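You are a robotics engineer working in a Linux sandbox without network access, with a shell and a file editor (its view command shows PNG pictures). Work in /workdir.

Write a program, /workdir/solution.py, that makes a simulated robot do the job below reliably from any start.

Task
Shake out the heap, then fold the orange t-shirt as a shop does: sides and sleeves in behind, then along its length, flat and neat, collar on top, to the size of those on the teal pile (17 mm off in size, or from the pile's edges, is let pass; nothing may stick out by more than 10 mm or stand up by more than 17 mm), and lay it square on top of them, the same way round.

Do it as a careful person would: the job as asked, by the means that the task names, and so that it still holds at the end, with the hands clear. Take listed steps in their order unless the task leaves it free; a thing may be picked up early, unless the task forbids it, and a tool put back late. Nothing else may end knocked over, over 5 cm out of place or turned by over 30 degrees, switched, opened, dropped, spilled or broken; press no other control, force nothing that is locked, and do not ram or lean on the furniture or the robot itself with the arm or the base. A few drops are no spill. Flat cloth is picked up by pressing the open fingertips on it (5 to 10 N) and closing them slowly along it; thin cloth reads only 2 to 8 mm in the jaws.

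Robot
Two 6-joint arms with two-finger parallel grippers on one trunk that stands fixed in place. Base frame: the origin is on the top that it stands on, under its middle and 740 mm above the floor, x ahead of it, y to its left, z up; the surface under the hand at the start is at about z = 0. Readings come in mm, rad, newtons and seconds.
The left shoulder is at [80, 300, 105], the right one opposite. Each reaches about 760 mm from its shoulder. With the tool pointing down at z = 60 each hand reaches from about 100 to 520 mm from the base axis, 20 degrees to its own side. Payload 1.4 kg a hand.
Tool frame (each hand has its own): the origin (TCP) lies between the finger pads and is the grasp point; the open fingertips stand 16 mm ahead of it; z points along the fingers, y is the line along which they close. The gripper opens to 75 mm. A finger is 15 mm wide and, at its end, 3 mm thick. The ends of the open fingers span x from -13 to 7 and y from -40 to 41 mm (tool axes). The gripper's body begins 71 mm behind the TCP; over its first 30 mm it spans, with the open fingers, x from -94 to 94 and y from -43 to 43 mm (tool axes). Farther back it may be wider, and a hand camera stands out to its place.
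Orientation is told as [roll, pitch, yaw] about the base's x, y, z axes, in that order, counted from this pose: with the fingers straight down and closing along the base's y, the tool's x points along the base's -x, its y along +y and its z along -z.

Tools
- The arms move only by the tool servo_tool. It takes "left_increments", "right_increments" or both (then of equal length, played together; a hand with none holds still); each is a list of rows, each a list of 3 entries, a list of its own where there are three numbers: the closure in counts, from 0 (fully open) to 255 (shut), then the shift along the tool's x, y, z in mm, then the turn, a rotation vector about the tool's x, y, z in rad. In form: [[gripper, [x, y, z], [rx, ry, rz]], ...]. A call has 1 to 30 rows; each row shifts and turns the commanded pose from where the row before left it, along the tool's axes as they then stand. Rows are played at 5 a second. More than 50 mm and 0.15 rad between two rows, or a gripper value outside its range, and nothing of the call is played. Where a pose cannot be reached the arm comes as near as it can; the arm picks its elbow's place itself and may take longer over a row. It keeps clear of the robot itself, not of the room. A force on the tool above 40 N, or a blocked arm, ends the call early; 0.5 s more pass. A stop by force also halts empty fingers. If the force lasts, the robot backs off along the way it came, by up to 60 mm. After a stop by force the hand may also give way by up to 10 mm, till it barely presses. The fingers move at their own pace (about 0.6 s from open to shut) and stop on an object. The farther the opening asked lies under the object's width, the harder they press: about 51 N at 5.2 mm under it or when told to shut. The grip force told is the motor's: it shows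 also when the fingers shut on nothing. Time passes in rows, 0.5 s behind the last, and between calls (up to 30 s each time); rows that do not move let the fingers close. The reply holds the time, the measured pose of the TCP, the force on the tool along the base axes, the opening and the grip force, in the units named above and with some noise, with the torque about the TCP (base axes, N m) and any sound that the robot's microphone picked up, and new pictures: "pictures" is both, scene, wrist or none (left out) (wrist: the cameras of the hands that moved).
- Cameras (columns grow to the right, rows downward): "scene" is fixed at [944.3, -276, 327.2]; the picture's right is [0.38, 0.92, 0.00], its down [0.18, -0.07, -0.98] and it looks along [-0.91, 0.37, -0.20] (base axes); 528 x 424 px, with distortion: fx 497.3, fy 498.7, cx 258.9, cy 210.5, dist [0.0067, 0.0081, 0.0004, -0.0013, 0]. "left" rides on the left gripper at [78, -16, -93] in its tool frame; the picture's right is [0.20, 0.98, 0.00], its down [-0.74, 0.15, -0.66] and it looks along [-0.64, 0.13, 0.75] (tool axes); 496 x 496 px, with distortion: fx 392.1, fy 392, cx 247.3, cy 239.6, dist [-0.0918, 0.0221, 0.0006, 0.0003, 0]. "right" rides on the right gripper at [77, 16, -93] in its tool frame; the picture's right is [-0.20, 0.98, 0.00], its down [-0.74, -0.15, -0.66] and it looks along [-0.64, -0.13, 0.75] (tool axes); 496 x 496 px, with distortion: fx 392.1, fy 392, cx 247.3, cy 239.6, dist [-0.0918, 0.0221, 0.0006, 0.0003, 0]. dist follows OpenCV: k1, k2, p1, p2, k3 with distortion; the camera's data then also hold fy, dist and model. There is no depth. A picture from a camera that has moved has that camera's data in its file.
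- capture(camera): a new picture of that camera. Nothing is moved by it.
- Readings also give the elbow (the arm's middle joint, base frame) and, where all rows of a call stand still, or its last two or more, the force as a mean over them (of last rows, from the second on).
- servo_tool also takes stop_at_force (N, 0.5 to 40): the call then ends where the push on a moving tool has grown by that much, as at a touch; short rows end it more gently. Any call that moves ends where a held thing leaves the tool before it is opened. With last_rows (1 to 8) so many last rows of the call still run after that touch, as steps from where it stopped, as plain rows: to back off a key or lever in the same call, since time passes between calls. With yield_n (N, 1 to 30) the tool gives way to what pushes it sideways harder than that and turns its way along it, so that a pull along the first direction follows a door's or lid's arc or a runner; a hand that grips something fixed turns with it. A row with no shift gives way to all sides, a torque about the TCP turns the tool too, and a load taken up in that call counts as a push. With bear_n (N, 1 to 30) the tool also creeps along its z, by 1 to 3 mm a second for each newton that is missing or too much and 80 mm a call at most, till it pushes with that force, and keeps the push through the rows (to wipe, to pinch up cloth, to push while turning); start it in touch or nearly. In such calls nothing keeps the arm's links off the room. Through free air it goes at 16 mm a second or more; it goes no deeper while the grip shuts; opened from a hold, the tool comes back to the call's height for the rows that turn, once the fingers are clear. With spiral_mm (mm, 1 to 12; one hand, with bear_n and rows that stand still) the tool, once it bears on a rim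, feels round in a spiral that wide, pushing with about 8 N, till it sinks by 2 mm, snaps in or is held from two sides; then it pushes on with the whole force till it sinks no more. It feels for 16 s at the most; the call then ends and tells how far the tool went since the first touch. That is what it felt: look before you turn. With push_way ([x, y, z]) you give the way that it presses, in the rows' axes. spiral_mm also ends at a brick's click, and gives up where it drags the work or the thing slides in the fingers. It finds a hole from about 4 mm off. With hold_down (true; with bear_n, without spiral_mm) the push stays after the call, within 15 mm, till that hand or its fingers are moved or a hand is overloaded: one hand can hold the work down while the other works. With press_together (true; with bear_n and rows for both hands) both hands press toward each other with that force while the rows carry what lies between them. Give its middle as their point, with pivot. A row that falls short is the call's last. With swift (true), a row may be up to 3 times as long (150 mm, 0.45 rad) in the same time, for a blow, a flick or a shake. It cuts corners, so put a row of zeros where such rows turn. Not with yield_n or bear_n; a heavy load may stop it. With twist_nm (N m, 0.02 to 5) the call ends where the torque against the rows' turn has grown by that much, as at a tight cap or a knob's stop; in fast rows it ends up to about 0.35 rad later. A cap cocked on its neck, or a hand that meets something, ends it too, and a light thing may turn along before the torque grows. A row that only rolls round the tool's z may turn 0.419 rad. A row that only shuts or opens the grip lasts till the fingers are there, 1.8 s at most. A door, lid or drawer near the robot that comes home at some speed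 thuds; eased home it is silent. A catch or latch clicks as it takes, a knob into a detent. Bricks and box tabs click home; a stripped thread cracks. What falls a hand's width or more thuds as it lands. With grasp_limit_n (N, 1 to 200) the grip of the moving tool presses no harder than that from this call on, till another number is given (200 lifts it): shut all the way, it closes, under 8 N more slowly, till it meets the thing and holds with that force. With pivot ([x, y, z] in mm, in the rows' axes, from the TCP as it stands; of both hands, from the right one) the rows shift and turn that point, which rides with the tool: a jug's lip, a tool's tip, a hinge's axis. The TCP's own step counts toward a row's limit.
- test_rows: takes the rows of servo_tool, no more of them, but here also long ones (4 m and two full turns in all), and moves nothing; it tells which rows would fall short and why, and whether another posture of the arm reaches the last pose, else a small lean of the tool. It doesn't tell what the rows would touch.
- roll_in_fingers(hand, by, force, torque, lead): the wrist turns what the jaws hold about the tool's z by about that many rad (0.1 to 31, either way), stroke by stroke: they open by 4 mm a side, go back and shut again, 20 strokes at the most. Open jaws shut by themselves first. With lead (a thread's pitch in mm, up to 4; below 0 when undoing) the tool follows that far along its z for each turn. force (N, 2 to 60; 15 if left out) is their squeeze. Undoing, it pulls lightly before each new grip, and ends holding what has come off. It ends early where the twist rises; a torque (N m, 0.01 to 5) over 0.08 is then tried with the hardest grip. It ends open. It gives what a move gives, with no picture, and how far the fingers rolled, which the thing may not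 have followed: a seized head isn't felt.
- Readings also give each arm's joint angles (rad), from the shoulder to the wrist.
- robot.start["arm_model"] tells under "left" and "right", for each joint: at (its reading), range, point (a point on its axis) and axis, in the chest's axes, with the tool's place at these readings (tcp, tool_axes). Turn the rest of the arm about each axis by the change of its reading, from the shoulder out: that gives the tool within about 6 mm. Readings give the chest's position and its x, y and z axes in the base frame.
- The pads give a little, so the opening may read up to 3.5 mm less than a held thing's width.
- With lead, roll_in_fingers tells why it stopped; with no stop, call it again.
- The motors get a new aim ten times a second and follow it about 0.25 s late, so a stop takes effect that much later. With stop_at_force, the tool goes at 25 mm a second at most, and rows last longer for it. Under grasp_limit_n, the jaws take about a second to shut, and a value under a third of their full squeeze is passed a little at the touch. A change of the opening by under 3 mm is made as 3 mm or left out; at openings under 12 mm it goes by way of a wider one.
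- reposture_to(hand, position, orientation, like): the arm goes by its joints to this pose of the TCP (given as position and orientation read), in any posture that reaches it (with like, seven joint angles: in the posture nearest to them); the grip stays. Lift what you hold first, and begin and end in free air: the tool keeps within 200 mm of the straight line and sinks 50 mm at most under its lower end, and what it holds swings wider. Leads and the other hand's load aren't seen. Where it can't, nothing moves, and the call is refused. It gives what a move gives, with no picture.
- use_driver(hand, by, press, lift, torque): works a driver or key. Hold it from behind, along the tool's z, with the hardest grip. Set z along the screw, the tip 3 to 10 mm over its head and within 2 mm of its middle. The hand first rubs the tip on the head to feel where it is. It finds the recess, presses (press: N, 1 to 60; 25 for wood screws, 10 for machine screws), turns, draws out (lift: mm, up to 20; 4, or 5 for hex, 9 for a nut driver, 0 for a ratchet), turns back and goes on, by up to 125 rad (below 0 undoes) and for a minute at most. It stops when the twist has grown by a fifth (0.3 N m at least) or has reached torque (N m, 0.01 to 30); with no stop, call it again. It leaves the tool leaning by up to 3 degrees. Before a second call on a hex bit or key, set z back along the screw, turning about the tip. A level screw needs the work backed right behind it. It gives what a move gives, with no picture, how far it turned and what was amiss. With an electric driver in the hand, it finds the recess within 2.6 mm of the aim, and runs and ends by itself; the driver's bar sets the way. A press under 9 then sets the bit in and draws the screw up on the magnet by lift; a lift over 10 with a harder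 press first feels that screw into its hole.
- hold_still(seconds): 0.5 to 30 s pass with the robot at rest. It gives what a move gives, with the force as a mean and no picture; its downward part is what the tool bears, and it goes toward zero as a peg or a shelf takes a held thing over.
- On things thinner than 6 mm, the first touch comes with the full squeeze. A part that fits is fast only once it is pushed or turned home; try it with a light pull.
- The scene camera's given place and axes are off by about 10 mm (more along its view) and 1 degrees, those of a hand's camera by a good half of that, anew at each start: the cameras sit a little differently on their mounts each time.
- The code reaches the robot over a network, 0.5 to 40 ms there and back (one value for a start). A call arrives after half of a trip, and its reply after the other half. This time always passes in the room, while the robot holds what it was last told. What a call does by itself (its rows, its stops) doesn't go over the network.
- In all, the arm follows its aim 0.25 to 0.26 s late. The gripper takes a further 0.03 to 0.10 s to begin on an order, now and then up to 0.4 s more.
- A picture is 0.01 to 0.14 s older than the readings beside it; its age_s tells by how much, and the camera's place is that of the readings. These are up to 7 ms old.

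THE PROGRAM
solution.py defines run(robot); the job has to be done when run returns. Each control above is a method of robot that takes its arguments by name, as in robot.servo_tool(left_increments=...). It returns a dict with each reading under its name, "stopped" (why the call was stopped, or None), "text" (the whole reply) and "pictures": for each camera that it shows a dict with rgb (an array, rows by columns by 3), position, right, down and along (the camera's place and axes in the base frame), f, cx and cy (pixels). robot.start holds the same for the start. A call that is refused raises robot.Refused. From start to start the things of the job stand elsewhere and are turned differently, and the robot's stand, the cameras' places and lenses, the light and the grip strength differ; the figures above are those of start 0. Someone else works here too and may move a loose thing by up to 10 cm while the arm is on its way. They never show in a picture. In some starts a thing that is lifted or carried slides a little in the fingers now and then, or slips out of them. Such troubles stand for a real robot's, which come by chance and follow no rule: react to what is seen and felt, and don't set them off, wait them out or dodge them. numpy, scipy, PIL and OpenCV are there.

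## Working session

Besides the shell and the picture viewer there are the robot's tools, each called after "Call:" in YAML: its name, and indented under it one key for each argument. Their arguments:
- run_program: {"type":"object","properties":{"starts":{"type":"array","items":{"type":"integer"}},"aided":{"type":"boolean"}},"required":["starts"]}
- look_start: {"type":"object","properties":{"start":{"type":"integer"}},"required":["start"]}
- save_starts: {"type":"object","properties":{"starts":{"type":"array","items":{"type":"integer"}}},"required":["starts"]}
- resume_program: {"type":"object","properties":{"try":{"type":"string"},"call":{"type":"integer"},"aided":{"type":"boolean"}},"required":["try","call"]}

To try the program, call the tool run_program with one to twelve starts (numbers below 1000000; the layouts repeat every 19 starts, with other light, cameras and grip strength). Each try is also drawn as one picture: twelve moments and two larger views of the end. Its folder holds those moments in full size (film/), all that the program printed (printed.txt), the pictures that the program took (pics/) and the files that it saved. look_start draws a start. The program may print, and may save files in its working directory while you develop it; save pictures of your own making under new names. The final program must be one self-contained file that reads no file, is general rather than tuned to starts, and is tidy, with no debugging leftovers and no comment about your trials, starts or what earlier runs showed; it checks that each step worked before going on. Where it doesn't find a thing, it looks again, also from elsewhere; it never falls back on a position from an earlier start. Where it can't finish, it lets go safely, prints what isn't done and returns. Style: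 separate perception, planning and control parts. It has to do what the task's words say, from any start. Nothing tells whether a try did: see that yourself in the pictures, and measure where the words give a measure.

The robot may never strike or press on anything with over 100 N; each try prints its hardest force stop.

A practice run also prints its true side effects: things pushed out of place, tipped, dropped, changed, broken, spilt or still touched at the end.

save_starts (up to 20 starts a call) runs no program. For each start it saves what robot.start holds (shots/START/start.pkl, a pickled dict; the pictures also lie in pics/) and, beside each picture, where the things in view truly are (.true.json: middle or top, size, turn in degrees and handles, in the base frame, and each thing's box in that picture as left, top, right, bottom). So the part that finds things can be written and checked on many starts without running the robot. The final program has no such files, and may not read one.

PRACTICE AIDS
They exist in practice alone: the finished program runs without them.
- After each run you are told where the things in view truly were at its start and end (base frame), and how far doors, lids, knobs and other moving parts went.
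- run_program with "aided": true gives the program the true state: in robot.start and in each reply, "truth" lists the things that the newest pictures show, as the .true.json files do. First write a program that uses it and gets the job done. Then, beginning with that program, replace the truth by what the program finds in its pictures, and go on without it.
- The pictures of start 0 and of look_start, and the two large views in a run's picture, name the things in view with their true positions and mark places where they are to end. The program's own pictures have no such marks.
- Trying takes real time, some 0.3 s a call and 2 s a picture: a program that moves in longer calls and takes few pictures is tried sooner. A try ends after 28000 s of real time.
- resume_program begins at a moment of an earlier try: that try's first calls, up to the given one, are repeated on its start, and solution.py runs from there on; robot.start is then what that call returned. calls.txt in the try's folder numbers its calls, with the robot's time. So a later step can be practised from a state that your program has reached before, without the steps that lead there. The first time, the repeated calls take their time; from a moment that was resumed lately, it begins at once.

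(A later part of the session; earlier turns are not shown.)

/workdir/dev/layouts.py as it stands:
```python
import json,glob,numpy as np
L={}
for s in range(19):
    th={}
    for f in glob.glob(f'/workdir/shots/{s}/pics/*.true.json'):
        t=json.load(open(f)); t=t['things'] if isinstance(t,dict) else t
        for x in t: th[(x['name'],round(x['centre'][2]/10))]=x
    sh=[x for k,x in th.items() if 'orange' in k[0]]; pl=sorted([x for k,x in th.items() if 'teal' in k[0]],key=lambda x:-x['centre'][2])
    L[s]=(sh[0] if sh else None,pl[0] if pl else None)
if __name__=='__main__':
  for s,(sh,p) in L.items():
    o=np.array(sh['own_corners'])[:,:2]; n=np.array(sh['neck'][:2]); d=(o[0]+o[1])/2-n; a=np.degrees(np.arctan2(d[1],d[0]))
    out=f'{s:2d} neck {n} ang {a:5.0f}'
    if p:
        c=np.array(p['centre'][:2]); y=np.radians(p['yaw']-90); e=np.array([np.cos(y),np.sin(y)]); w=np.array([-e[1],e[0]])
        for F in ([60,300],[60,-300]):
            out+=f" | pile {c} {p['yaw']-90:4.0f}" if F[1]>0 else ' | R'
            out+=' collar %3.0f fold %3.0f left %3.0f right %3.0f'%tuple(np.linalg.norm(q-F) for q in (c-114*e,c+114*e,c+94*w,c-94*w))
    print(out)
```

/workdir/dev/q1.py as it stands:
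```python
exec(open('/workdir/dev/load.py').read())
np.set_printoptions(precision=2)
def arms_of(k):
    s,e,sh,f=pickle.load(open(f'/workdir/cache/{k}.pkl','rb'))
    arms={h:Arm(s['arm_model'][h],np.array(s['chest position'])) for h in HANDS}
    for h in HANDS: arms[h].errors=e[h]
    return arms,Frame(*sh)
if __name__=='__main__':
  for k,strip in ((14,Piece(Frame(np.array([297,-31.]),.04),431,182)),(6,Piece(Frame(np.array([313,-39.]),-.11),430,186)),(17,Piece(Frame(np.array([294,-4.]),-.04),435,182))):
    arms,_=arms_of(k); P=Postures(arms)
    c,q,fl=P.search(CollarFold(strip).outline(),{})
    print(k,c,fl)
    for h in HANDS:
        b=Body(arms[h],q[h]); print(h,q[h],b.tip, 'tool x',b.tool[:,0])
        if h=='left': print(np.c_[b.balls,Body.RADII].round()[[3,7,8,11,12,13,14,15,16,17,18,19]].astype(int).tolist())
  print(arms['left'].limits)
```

```bash
cd /workdir; cat src/b_percept.py
```

```text
# ---------------------------------------------------------------- perception

# Half of the garment's pattern in its own frame, from the hem's corner to the back of the neck.
PATTERN = np.array([[434.5, 166.5], [168, 166.5], [186, 204], [97, 261], [84, 252],
                    [33, 162], [-5, 67.5], [-16.5, 54.5], [-5.5, 33]])
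FOLDED_HALF = np.vstack([[[434.5, 87], [3, 87]], PATTERN[-3:]])
CLOTH_Z, PILE_TOP = 3.0, 42.0
SEEN_TIPS = np.array([[3.5, -40.5, 18.0], [3.5, 40.5, 18.0]])    # the open tips' corners, tool axes
HIDDEN, TABLE, ORANGE, TEAL = range(4)


def shirt_outline(folded=()):
    """The shirt's outline with these of its sides (1 toward +v, -1 toward -v) folded in."""
    plus, minus = (FOLDED_HALF if side in folded else PATTERN for side in (1, -1))
    return np.vstack([plus, [[0, 0]], minus[::-1] * [1, -1]])


OUTLINE = shirt_outline()


def grown(mask, pixels):
    return cv2.dilate(mask.astype(np.uint8), np.ones((2 * pixels + 1,) * 2, np.uint8)) > 0


def cleaned(mask, pixels):
    return cv2.morphologyEx(mask.astype(np.uint8), cv2.MORPH_OPEN, np.ones((pixels, pixels), np.uint8)) > 0


def largest_patch(mask):
    """The largest patch of a mask, its holes filled."""
    contours, _ = cv2.findContours(np.uint8(cleaned(mask, 3)), cv2.RETR_EXTERNAL, cv2.CHAIN_APPROX_NONE)
    patch = np.zeros(mask.shape, np.uint8)
    if contours:
        cv2.drawContours(patch, [max(contours, key=cv2.contourArea)], -1, 1, -1)
    return patch > 0


def classify(rgb):
    """Label each pixel by its colour; the robot's dark parts hide what lies behind them."""
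    image = cv2.GaussianBlur(rgb.astype(np.float32), (0, 0), 0.8)
    red, green, blue = np.moveaxis(image, 2, 0)
    total = image.sum(2) + 15
    orange = cleaned(((red - blue) / total > 0.24) & (red > 55), 3)
    teal = cleaned((np.minimum(green, blue + 6) - red) / total > 0.12, 3)
    dark = cleaned((image.max(2) < 75) & ~orange & ~teal, 5)
    labels = np.full(red.shape, TABLE, np.uint8)
    labels[dark] = HIDDEN
    labels[teal] = TEAL
    labels[orange] = ORANGE
    return labels


class View:
    """One picture, and the way between its pixels and the room."""

    def __init__(self, picture, arm=None, q=None):
        self.rgb, self.arm = picture["rgb"], arm
        self.lens = np.array([[picture["f"], 0, picture["cx"]], [0, picture["fy"], picture["cy"]], [0, 0, 1]])
        self.distortion = np.array(picture["dist"], float)
        axes = np.c_[picture["right"], picture["down"], picture["along"]]
        self.given = np.array(picture["position"], float), Rotation.from_matrix(axes).as_matrix()
        self.posture = arm.posture(q) if arm else None
        self.labels = classify(self.rgb)

    def on_mount(self, errors):
        place, axes = self.given
        return place + axes @ errors[6:9], axes @ turn(errors[9:12])

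    def camera(self, errors=None):
        """The camera's place and axes, with the arm's errors taken out."""
        if self.arm is None:
            return self.given
        errors = self.arm.errors if errors is None else errors
        rotation, shift = self.arm.correction(self.posture, errors)
        place, axes = self.on_mount(errors)
        return rotation @ place + shift, rotation @ axes

    def rays(self, pixels):
        flat = cv2.undistortPoints(np.float64(pixels).reshape(-1, 1, 2), self.lens, self.distortion)
        return np.c_[flat.reshape(-1, 2), np.ones(len(pixels))]

    def ground(self, pixels, z):
        place, axes = self.camera()
        rays = self.rays(pixels) @ axes.T
        return place[:2] + rays[:, :2] * (z - place[2]) / np.minimum(rays[:, 2:], -0.02)

    def pixels(self, points):
        """Where points of the room show; those out of the lens's field fall far outside."""
        place, axes = self.camera()
        local = (points - place) @ axes
        flat = local[..., :2] / np.maximum(local[..., 2:], 1.0)
        square = np.minimum((flat * flat).sum(-1, keepdims=True), 1.5)
        flat = flat * (1 + self.distortion[0] * square + self.distortion[1] * square * square)
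        flat[local[..., 2] < 1] = -9
        return np.float32(np.clip(flat, -9, 9) * self.lens[[0, 1], [0, 1]] + self.lens[:2, 2])

    def sample(self, image, points, smooth=False):
        return cv2.remap(image, self.pixels(points), None, cv2.INTER_LINEAR if smooth else cv2.INTER_NEAREST)

    def hide_links(self, joints, radius=60.0):
        """Blank what a chain of links may cover, but for cloth that plainly shows there."""
        place, axes = self.camera()
        points = np.vstack([np.linspace(a, b, 12) for a, b in zip(joints, joints[1:])])
        cover = np.zeros_like(self.labels)
        for pixel, depth in zip(self.pixels(points), (points - place) @ axes[:, 2]):
            if depth > 40:
                cv2.circle(cover, (int(pixel[0]), int(pixel[1])), int(self.lens[0, 0] * radius / depth), 1, -1)
        self.labels[(cover > 0) & (self.labels == TABLE)] = HIDDEN

    def outline(self, label, step=4, beside=(TABLE,)):
        """Pixels on the edge of a thing, where only the given things lie beside it."""
        unsure = grown(~np.isin(self.labels, (label, *beside)), 6)
        unsure[:3] = unsure[-3:] = unsure[:, :3] = unsure[:, -3:] = True
        contours, _ = cv2.findContours(np.uint8(self.labels == label), cv2.RETR_EXTERNAL, cv2.CHAIN_APPROX_NONE)
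        pixels = np.vstack([np.zeros((0, 2), int)] + [c[::step, 0] for c in contours if cv2.contourArea(c) > 600])
        return pixels[~unsure[pixels[:, 1], pixels[:, 0]]]


def find_fingers(views):
    """The open gripper's mask in a hand's pictures: it is dark in all of them. Also its two tips."""
    bright = np.percentile([cv2.GaussianBlur(v.rgb, (0, 0), 1).max(2) for v in views], 85, axis=0)
    count, parts, stats, _ = cv2.connectedComponentsWithStats(np.uint8(bright < 0.6 * np.median(bright[:130])))
    low = stats[:, cv2.CC_STAT_TOP] + stats[:, cv2.CC_STAT_HEIGHT] > 0.85 * len(bright)
    mask = np.isin(parts, [k for k in range(1, count) if low[k] and stats[k, cv2.CC_STAT_AREA] > 3000])
    tips = []
    for first, last in ((60, 250), (280, 440)):
        rows, columns = np.nonzero(mask[:, first:last])
        if len(rows) == 0:
            return mask, None
        tips.append([first + columns[rows <= rows.min() + 3].mean(), rows.min()])
    return mask, np.array(tips)


class TopView:
    """The table seen from above, put together from several views for a plane at height z."""

    def __init__(self, views, frame, u_range, v_range, z, cell=2.0):
        self.frame, self.cell = frame, cell
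        self.u, self.v = np.arange(*u_range, cell), np.arange(*v_range, cell)
        self.uv = np.stack(np.meshgrid(self.u, self.v, indexing="ij"), -1)
        points = np.dstack([frame.world(self.uv), np.full(self.uv.shape[:2], z)])
        votes = np.zeros((4, *self.uv.shape[:2]))
        colour = np.zeros(points.shape)
        for view in views:
            labels = view.sample(view.labels, points)
            ray = points - view.camera()[0]
            weight = (labels != HIDDEN) * (ray[..., 2] ** 2 / (ray * ray).sum(2)) ** 8
            colour += weight[..., None] * view.sample(view.rgb, points, smooth=True)
            for label in (TABLE, ORANGE, TEAL):
                votes[label] += weight * (labels == label)
        self.labels = votes.argmax(0)
        self.rgb = np.uint8(colour / np.maximum(votes.sum(0), 1e-30)[..., None])

    def blob(self, label):
        return largest_patch(self.labels == label)


def footprint(views, frame, label, heights, reach=(200, 180), cell=1.5):
    """The points of the frame that a thing covers: at one of these heights, no view sees past it there."""
    uv = np.stack(np.meshgrid(*(np.arange(-half, half, cell) for half in reach), indexing="ij"), -1)
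    covered = np.zeros(uv.shape[:2], bool)
    for z in heights:
        points = np.dstack([frame.world(uv), np.full(covered.shape, z)])
        labels = np.array([view.sample(view.labels, points) for view in views])
        covered |= (labels == label).any(0) & ((labels == label) | (labels == HIDDEN)).all(0)
    return uv[largest_patch(covered)]


def height_map(views, frame, heights, reach=(125, 105), cell=1.5):
    """Points on the orange cloth's top, as (u, v, z): at each, the height at which the views' grain agrees best."""
    def blurred(image, pixels):
        return cv2.GaussianBlur(image, (0, 0), pixels)

    uv = np.stack(np.meshgrid(*(np.arange(-half, half, cell) for half in reach), indexing="ij"), -1)
    masks, grains, scores = [np.float32(view.labels == ORANGE) for view in views], [], []
    for view, mask in zip(views, masks):
        shade = np.log(view.rgb[..., :2].sum(2, dtype=np.float32) + 10) * mask
        fine, coarse = (blurred(shade, pixels) / (blurred(mask, pixels) + 1e-6) for pixels in (0.9, 5))
        grains.append(fine - coarse)
    for z in heights:
        points = np.dstack([frame.world(uv), np.full(uv.shape[:2], z)])
        samples = [(view.sample(grain, points, smooth=True), view.sample(mask, points))
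                   for view, grain, mask in zip(views, grains, masks)]
        score, weight = 0.0, 0.3
        for (first, in_first), (second, in_second) in itertools.combinations(samples, 2):
            both, joint, one, two = (blurred(in_first * in_second * image, 7 / cell)
                                     for image in (1, first * second, first * first, second * second))
            score, weight = score + both * joint / np.sqrt(one * two + 1e-12), weight + both
        scores.append(score / weight)
    sure = cleaned(np.max(scores, 0) > 0.35, 5)
    return np.dstack([uv, cv2.medianBlur(np.float32(heights[np.argmax(scores, 0)]), 5)])[sure]


def peaks(points, lowest, apart):
    """The highest of the points, each so far from those before it, down to this height."""
    found = []
    while len(points) and points[:, 2].max() > lowest:
        found.append(points[points[:, 2].argmax()])
        points = points[np.linalg.norm(points[:, :2] - found[-1][:2], axis=1) > apart]
    return np.reshape(found, (-1, 3))


def whole_table(views, z):
    return TopView(views, Frame(np.zeros(2), 0.0), (-50, 900), (-850, 850), z, cell=5.0)


def match_outline(top, outline, angles):
    """The frame in which an outline best covers the orange; the share of the orange that agrees, and of the outline."""
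    blob = top.blob(ORANGE)
    if blob.sum() * top.cell ** 2 < 10000:
        return None, 0.0, 0.0
    score = np.float32(blob) - np.float32((top.labels != HIDDEN) & ~blob)
    half = int(330 / top.cell)
    score = np.pad(score, half)
    middle, best = (outline.min(0) + outline.max(0)) / 2, (-np.inf, None, 0)
    for angle in angles:
        shape, turned = np.zeros((2 * half + 1,) * 2, np.float32), Frame(np.zeros(2), angle)
        corners = turned.world(outline - middle) / top.cell + half
        cv2.fillPoly(shape, [np.int32(np.round(corners[:, ::-1]))], 1.0)
        _, value, _, (column, row) = cv2.minMaxLoc(cv2.matchTemplate(score, shape, cv2.TM_CCORR))
        if value > best[0]:
            best = value, Frame(top.frame.world(top.uv[row, column]) - turned.world(middle), angle), shape.sum()
    return best[1], best[0] / blob.sum(), best[0] / best[2]


def slopes(function, values, indices=None):
    """Jacobian by small steps."""
    base = function(values)
    result = np.zeros((len(base), len(values)))
    for k in range(len(values)) if indices is None else indices:
        result[:, k] = (function(values + 1e-5 * (np.arange(len(values)) == k)) - base) / 1e-5
    return base, result


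def calibrate(arms, views, tips, shirt):
    """Fit both arms' errors and the shirt's frame so that all views show the flat shirt's pattern.

    The fingertips in the pictures tie each camera to its hand, and the hands are true at their
    start pose. In each view the joints may stand a little off, by their play.
    Returns the shirt's frame and the median misfit in mm.
    """
    edges = [(hand, view, view.outline(ORANGE)) for hand in HANDS for view in views if view.arm is arms[hand]]
    edges = [(hand, view, view.rays(pixels)) for hand, view, pixels in edges if len(pixels) > 10]
    size, plays = len(Arm.SPREAD), slice(2 * len(Arm.SPREAD), -3)
    span = {hand: slice(k * size, (k + 1) * size) for k, hand in enumerate(HANDS)}
    spread = np.r_[Arm.SPREAD, Arm.SPREAD, np.zeros(6 * len(edges)), 100, 100, 1]
    state = usual = np.r_[Arm.USUAL, Arm.USUAL, np.zeros(6 * len(edges)), shirt.origin, shirt.angle]
    misfit = [np.array([np.inf])]
    for round_ in range(14 if edges else 0):
        play = state[plays].reshape(-1, 6)
        spread[plays] = np.repeat(np.sqrt(Arm.PLAY ** 2 + 0.5 * (play ** 2).mean(1)), 6)
        normal, gradient = np.diag(spread ** -2.0), (state - usual) / spread ** 2
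        shirt, misfit = Frame(state[-3:-1], state[-1]), []

        def add(hand, residual, by_errors, weight=1.0, by_shirt=0.0, view_number=None):
            jacobian = np.zeros((len(residual), len(state)))
            jacobian[:, span[hand]], jacobian[:, -3:] = by_errors, by_shirt
            if view_number is not None:
                jacobian[:, plays][:, 6 * view_number:][:, :6] = by_errors[:, :6]
            normal[:] += (jacobian.T * weight) @ jacobian
            gradient[:] += jacobian.T @ (weight * residual)

        for number, (hand, view, rays) in enumerate(edges):
            errors = state[span[hand]] + np.r_[play[number], np.zeros(size - 6)]
            place, axes = view.camera(errors)

            def twist(other_errors):
                moved, turned = view.camera(other_errors)
                return np.r_[(turned @ axes.T)[[2, 0, 1], [1, 2, 0]], moved]

            rays = rays @ axes.T
            depth = (CLOTH_Z - place[2]) / np.minimum(rays[:, 2], -0.05)
            reach = rays * depth[:, None]
            uv = shirt.local(reach + place)
            residual, outward, distance = nearest_edge(uv, OUTLINE)
            across = outward @ shirt.axes
            pull = np.c_[across, -(across * rays[:, :2]).sum(1) / np.minimum(rays[:, 2], -0.05)]
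            noise = np.hypot(0.7, depth / view.lens[0, 0] * np.linalg.norm(pull, axis=1))
            weight = min(1, 25 / len(rays)) / (noise ** 2 + (distance / max(1.5, 20 * 0.6 ** round_)) ** 2)
            add(hand, residual, np.c_[cross(reach, pull), pull] @ slopes(twist, errors)[1], weight,
                np.c_[-across, outward[:, 0] * uv[:, 1] - outward[:, 1] * uv[:, 0]], number)
            misfit.append(distance)
        for hand, arm in arms.items():
            view = next(v for v in views if v.arm is arm)
            tcp, tool, _, _ = arm.chain(view.posture[0])

            def tip_misfit(errors):
                place, axes = view.on_mount(errors)
                local = (SEEN_TIPS @ tool.T + tcp - place) @ axes
                return (local / local[:, 2:] - view.rays(tips[hand]))[:, :2].ravel() * view.lens[0, 0] / 2

            def start_misfit(errors):
                rotation, shift = arm.correction(arm.posture(arm.home), errors)
                return (rotation @ arm.tcp + shift - arm.tcp) / 2

            add(hand, *slopes(start_misfit, state[span[hand]]))
            if tips[hand] is not None:
                add(hand, *slopes(tip_misfit, state[span[hand]], range(6, 12)))
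        state = state - np.linalg.solve(normal, gradient)
    for hand in HANDS:
        arms[hand].errors = state[span[hand]]
    return Frame(state[-3:-1], state[-1]), float(np.median(np.concatenate(misfit)))


def find_part(views, frame, anchor, radius, search, swing, z=CLOTH_Z, cell=2.0):
    """The frame in which the pattern round the anchor fits what shows near there, and the share that agrees."""
    around = Frame(frame.world(anchor), frame.angle)
    half, wide = int(radius / cell), int(search / cell)
    span = (-(half + wide) * cell, (half + wide + 0.5) * cell)
    top = TopView(views, around, span, span, z, cell)
    seen = np.float32(top.labels == ORANGE) - np.float32(np.isin(top.labels, (TABLE, TEAL)))
    offsets = top.uv[wide:-wide, wide:-wide]
    away = np.linalg.norm(top.uv[half:-half, half:-half], axis=2) / search
    best = -np.inf, frame, 0.0
    for angle in np.linspace(-swing, swing, 2 * int(swing / 0.04) + 1):
        corners = Frame(np.zeros(2), angle).world(OUTLINE - anchor) / cell + half
        inside = np.zeros(offsets.shape[:2], np.uint8)
        cv2.fillPoly(inside, [np.int32(np.round(corners[:, ::-1] * 16))], 1, shift=4)
        depth = cell * (cv2.distanceTransform(inside, cv2.DIST_L2, 3) + cv2.distanceTransform(1 - inside, cv2.DIST_L2, 3))
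        shape = np.float32((2.0 * inside - 1) * np.exp(-depth / 12) * (np.linalg.norm(offsets, axis=2) < radius))
        agree = cv2.matchTemplate(seen, shape, cv2.TM_CCORR)
        known = cv2.matchTemplate(np.abs(seen), np.abs(shape), cv2.TM_CCORR)
        score = (agree / np.abs(shape).sum() - 4 * (known - agree) / np.abs(shape).sum()
                 - 0.04 * away ** 2 - 0.02 * (angle / swing) ** 2)
        row, column = np.unravel_index(score.argmax(), score.shape)
        if score[row, column] > best[0]:
            turned = Frame(np.zeros(2), frame.angle + angle)
            place = around.world(top.uv[row + half, column + half]) - turned.world(anchor)
            best = score[row, column], Frame(place, turned.angle), agree[row, column] / np.abs(shape).sum()
    return best[1:]


def edge_points(views, z, label=ORANGE):
    """Where a thing's outline lies in the room, if it is at height z."""
    outlines = [(view, view.outline(label, 3)) for view in views]
    return np.vstack([np.zeros((0, 2))] + [view.ground(pixels, z) for view, pixels in outlines if len(pixels)])


def refit(views, frame, folded=()):
    """Fit the shirt's frame closely to its outline; the folded sides, which lie less exactly, count little."""
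    points, outline = edge_points(views, CLOTH_Z), shirt_outline(folded)
    for scale in (20, 12, 8, 5, 3, 2, 2):
        uv = frame.local(points)
        residual, outward, distance = nearest_edge(uv, outline)
        loose = (np.abs(uv[:, 1]) > 58) & np.isin(np.sign(uv[:, 1]), folded)
        weight = np.where(loose, 0.03 / (1 + (distance / 15) ** 2) ** 2, 1 / (1 + (distance / scale) ** 2) ** 2)
        slope = np.c_[outward, outward[:, 1] * uv[:, 0] - outward[:, 0] * uv[:, 1]]
        step = np.linalg.solve((slope.T * weight) @ slope + np.diag([1, 1, 1e4]), slope.T @ (weight * residual))
        frame = frame.at(step[:2], step[2])
    return frame


def cloth_points(views, frame, z):
    """The points about a frame that the orange cloth covers, if its edges are at height z."""
    top = TopView(views, frame, (-300, 520), (-300, 300), z)
    return frame.world(top.uv[top.blob(ORANGE)])


def side_edges(points, frame, stations):
    """How far the points reach toward -v and +v at each of these values of u."""
    uv = frame.local(points)
    cuts = [uv[np.abs(uv[:, 0] - u) < 5, 1] for u in stations]
    return np.array([[cut.min(), cut.max()] if len(cut) else [0.0, 0.0] for cut in cuts])


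def fit_piece(points, angle):
    """The rectangle, at about this angle, whose sides follow those of the points and whose ends bound them."""
    frame = Frame(points.mean(0), angle)
    for _ in range(3):
        first, last = np.percentile(frame.local(points)[:, 0], [0.1, 99.5])
        stations = first + (last - first) * np.linspace(0.14, 0.88, 15)
        edges = side_edges(points, frame, stations)
        slope, offset = np.polyfit(stations - (first + last) / 2, edges.mean(1), 1)
        frame = frame.at([(first + last) / 2, offset], np.arctan(slope))
    return Piece(frame, last - first, float(np.median(edges[:, 1] - edges[:, 0])))


def rough_pile(views):
    """Where the teal pile about lies, with its long axis; which end has the collars is left open."""
    top = whole_table(views, PILE_TOP - 10)
    points = np.float32(top.uv[top.blob(TEAL)])
    if len(points) * top.cell ** 2 < 10000:
        return None
    centre, size, degrees = cv2.minAreaRect(points)
    return Frame(np.array(centre), np.radians(degrees + 90 * (size[1] > size[0])))


def fit_pile(views, frame):
    """The pile's top shirt, from views over its corners. Its collar end is hollow between the neck's points."""
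    points = frame.world(footprint(views, frame, TEAL, np.arange(PILE_TOP - 14, PILE_TOP, 4)))
    if len(points) < 5000:
        return None
    pile = min((fit_piece(points, frame.angle + angle) for angle in (0, np.pi / 2)), key=lambda piece: piece.width)
    uv = pile.frame.local(points)
    middle, flanks = uv[np.abs(uv[:, 1]) < 20, 0], uv[np.abs(np.abs(uv[:, 1]) - 52) < 12, 0]
    collar_ahead = flanks.max() - middle.max() > middle.min() - flanks.min()
    return replace(pile, frame=Frame(pile.frame.origin, wrap(pile.frame.angle + np.pi * collar_ahead)))
```

View /workdir/start0/pics/000_scene.png

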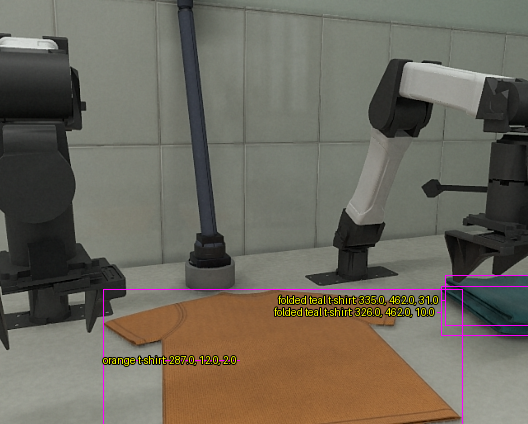

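```bash
cd /workdir; python3 dev/layouts.py; ls runs | tail -30; cat dev/q8.py; cat dev/v.py; nproc
```

```text
 0 neck [88. 53.] ang   -12 | pile [335. 462.]  -14 collar 251 fold 408 left 391 right 262 | R collar 807 fold 830 left 904 right 717
 1 neck [ 99. -95.] ang     3 | pile [360. 358.]  -18 collar 213 fold 409 left 361 right 273 | R collar 719 fold 745 left 817 right 630
 2 neck [ 85. -32.] ang     2 | pile [337. 416.]  -14 collar 220 fold 398 left 364 right 255 | R collar 762 fold 790 left 861 right 675
 3 neck [ 256. -502.] ang    45 | pile [250.  57.]   42 collar 336 fold 321 left 215 right 402 | R collar 300 fold 513 left 445 right 383
 4 neck [ 88. -35.] ang     1 | pile [257. 483.]  -19 collar 238 fold 338 left 355 right 191 | R collar 825 fold 806 left 901 right 714
 5 neck [74.  0.] ang     2 | pile [352. 366.]    2 collar 189 fold 412 left 330 right 297 | R collar 686 fold 783 left 813 right 644
 6 neck [ 94. -74.] ang     0 | pile [396. 424.]   -1 collar 255 fold 466 left 402 right 336 | R collar 759 fold 851 left 885 right 713
 7 neck [73. 37.] ang    -5 | pile [357. 452.]  -11 collar 254 fold 429 left 399 right 285 | R collar 796 fold 837 left 901 right 716
 8 neck [98. 29.] ang    -9 | pile [388. 449.]  -24 collar 297 fold 444 left 435 right 297 | R collar 826 fold 825 left 912 right 724
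 9 neck [75. 24.] ang    -4 | pile [272. 439.]   35 collar 140 fold 367 left 268 right 273 | R collar 684 fold 860 left 831 right 713
10 neck [  95. -104.] ang     9 | pile [302. 387.]  -27 collar 197 fold 345 left 332 right 199 | R collar 752 fold 722 left 822 right 635
11 neck [ 98. -86.] ang    -0 | pile [375. 354.]   20 collar 208 fold 432 left 317 right 349 | R collar 649 fold 811 left 794 right 664
12 neck [92. 14.] ang    -6 | pile [400. 511.]  -17 collar 336 fold 483 left 475 right 335 | R collar 875 fold 898 left 973 right 786
13 neck [102. -46.] ang    -5 | pile [292. 377.]  -12 collar 157 fold 348 left 303 right 213 | R collar 711 fold 738 left 809 right 622
14 neck [ 131. -165.] ang     3 | pile [386. 287.]    8 collar 215 fold 439 left 323 right 355 | R collar 610 fold 746 left 749 right 599
15 neck [ 83. -57.] ang     4 | pile [339. 419.]   32 collar 192 fold 416 left 303 right 331 | R collar 683 fold 865 left 831 right 719
16 neck [ 354. -511.] ang    58 | pile [219.  76.]   60 collar 338 fold 250 left 193 right 362 | R collar 295 fold 522 left 430 right 407
17 neck [79. -3.] ang     1 | pile [344. 417.]  -18 collar 232 fold 401 left 375 right 256 | R collar 772 fold 787 left 865 right 677
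18 neck [ 343. -491.] ang    55 | pile [215.  96.]   41 collar 287 fold 273 left 163 right 350 | R collar 329 fold 529 left 476 right 391
041_start40
041_start41
041_start43
041_start44
041_start48
041_start49
041_start50
041_start51
041_start52
041_start54
041_start55
041_start56
042_start49
043_start49
044_start55
045_start55
046_start22
046_start23
046_start31
046_start35
046_start37
046_start43
046_start48
046_start49
046_start52
046_start54
046_start55
046_start56
047_start23
048_start23
exec(open('/workdir/dev/q1.py').read().split("if __name__")[0]); exec(open('/workdir/dev/layouts.py').read().split("if __name__")[0])
import time,sys
def world(k):
    arms,sh=arms_of(k); p=L[k%19][1]; pile=Piece(Frame(np.array(p['centre'][:2]),wrap(np.radians(p['yaw']-90))),215.,177.)
    room=Room(arms,sh); room.set_pile(pile); return arms,sh,pile,room
if __name__=='__main__':
  for k in (3,16,18):
    arms,sh,pile,room=world(k); P=room.postures
    print(k,sh,[a.foot for a in arms.values()], room.table.round().tolist())
    for side in (-1,1): print(side,[(h,round(P.search({h:SideFold(side).outline(sh)},{},300)[0],1)) for h in HANDS], sh.world(SideFold(side).inner))
    print('holds',room.holds(sh,OUTLINE), sh.world(OUTLINE).round().tolist())
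    t=time.time(); r=room.best_place(sh,OUTLINE,np.linspace(-.3,.3,7),np.arange(-160,161,20),[side_strain(s) for s in (-1,1)],60.); print(r,time.time()-t, r and [side_strain(s)(P,r,100) for s in (-1,1)])
import sys,glob
from PIL import Image,ImageDraw
# per run: last strip, first packet, last packet, final
runs=[d for a in sys.argv[1:] for d in sorted(glob.glob(f'/workdir/runs/{a}*'))]
H=330; W=Image.new('RGB',(4*340-60,H*len(runs)))
for r,d in enumerate(runs):
    sh=sorted(glob.glob(d+'/v*_shirt.png')); pk=sorted(glob.glob(d+'/v*_packet.png')); fi=sorted(glob.glob(d+'/v*_final.png'))
    x=0
    for k,f in enumerate([sh[-1:] ,pk[:1],pk[-1:],fi[-1:]]):
        w=280 if k==0 else 340
        if f:
            im=Image.open(f[0]).convert('RGB')
            im=im.crop((150,20,450,520)).resize((198,H),Image.LANCZOS) if k==0 else im.crop((20,35,320,325)).resize((340,H),Image.LANCZOS)
            ImageDraw.Draw(im).text((3,3),d.split('/')[-1]+' '+f[0].split('/')[-1][:4],fill=(255,255,0)); W.paste(im,(x,r*H))
        x+=200 if k==0 else 340
W=W.crop((0,0,1220,W.height))
if len(runs)>4:
    h=H*((len(runs)+1)//2); V=Image.new('RGB',(2440,h)); V.paste(W.crop((0,0,1220,h)),(0,0)); V.paste(W.crop((0,h,1220,2*h)),(1220,0)); W=V.resize((1952,int(h*.8)),Image.LANCZOS)
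W.save('/workdir/tmp.png')
2
```

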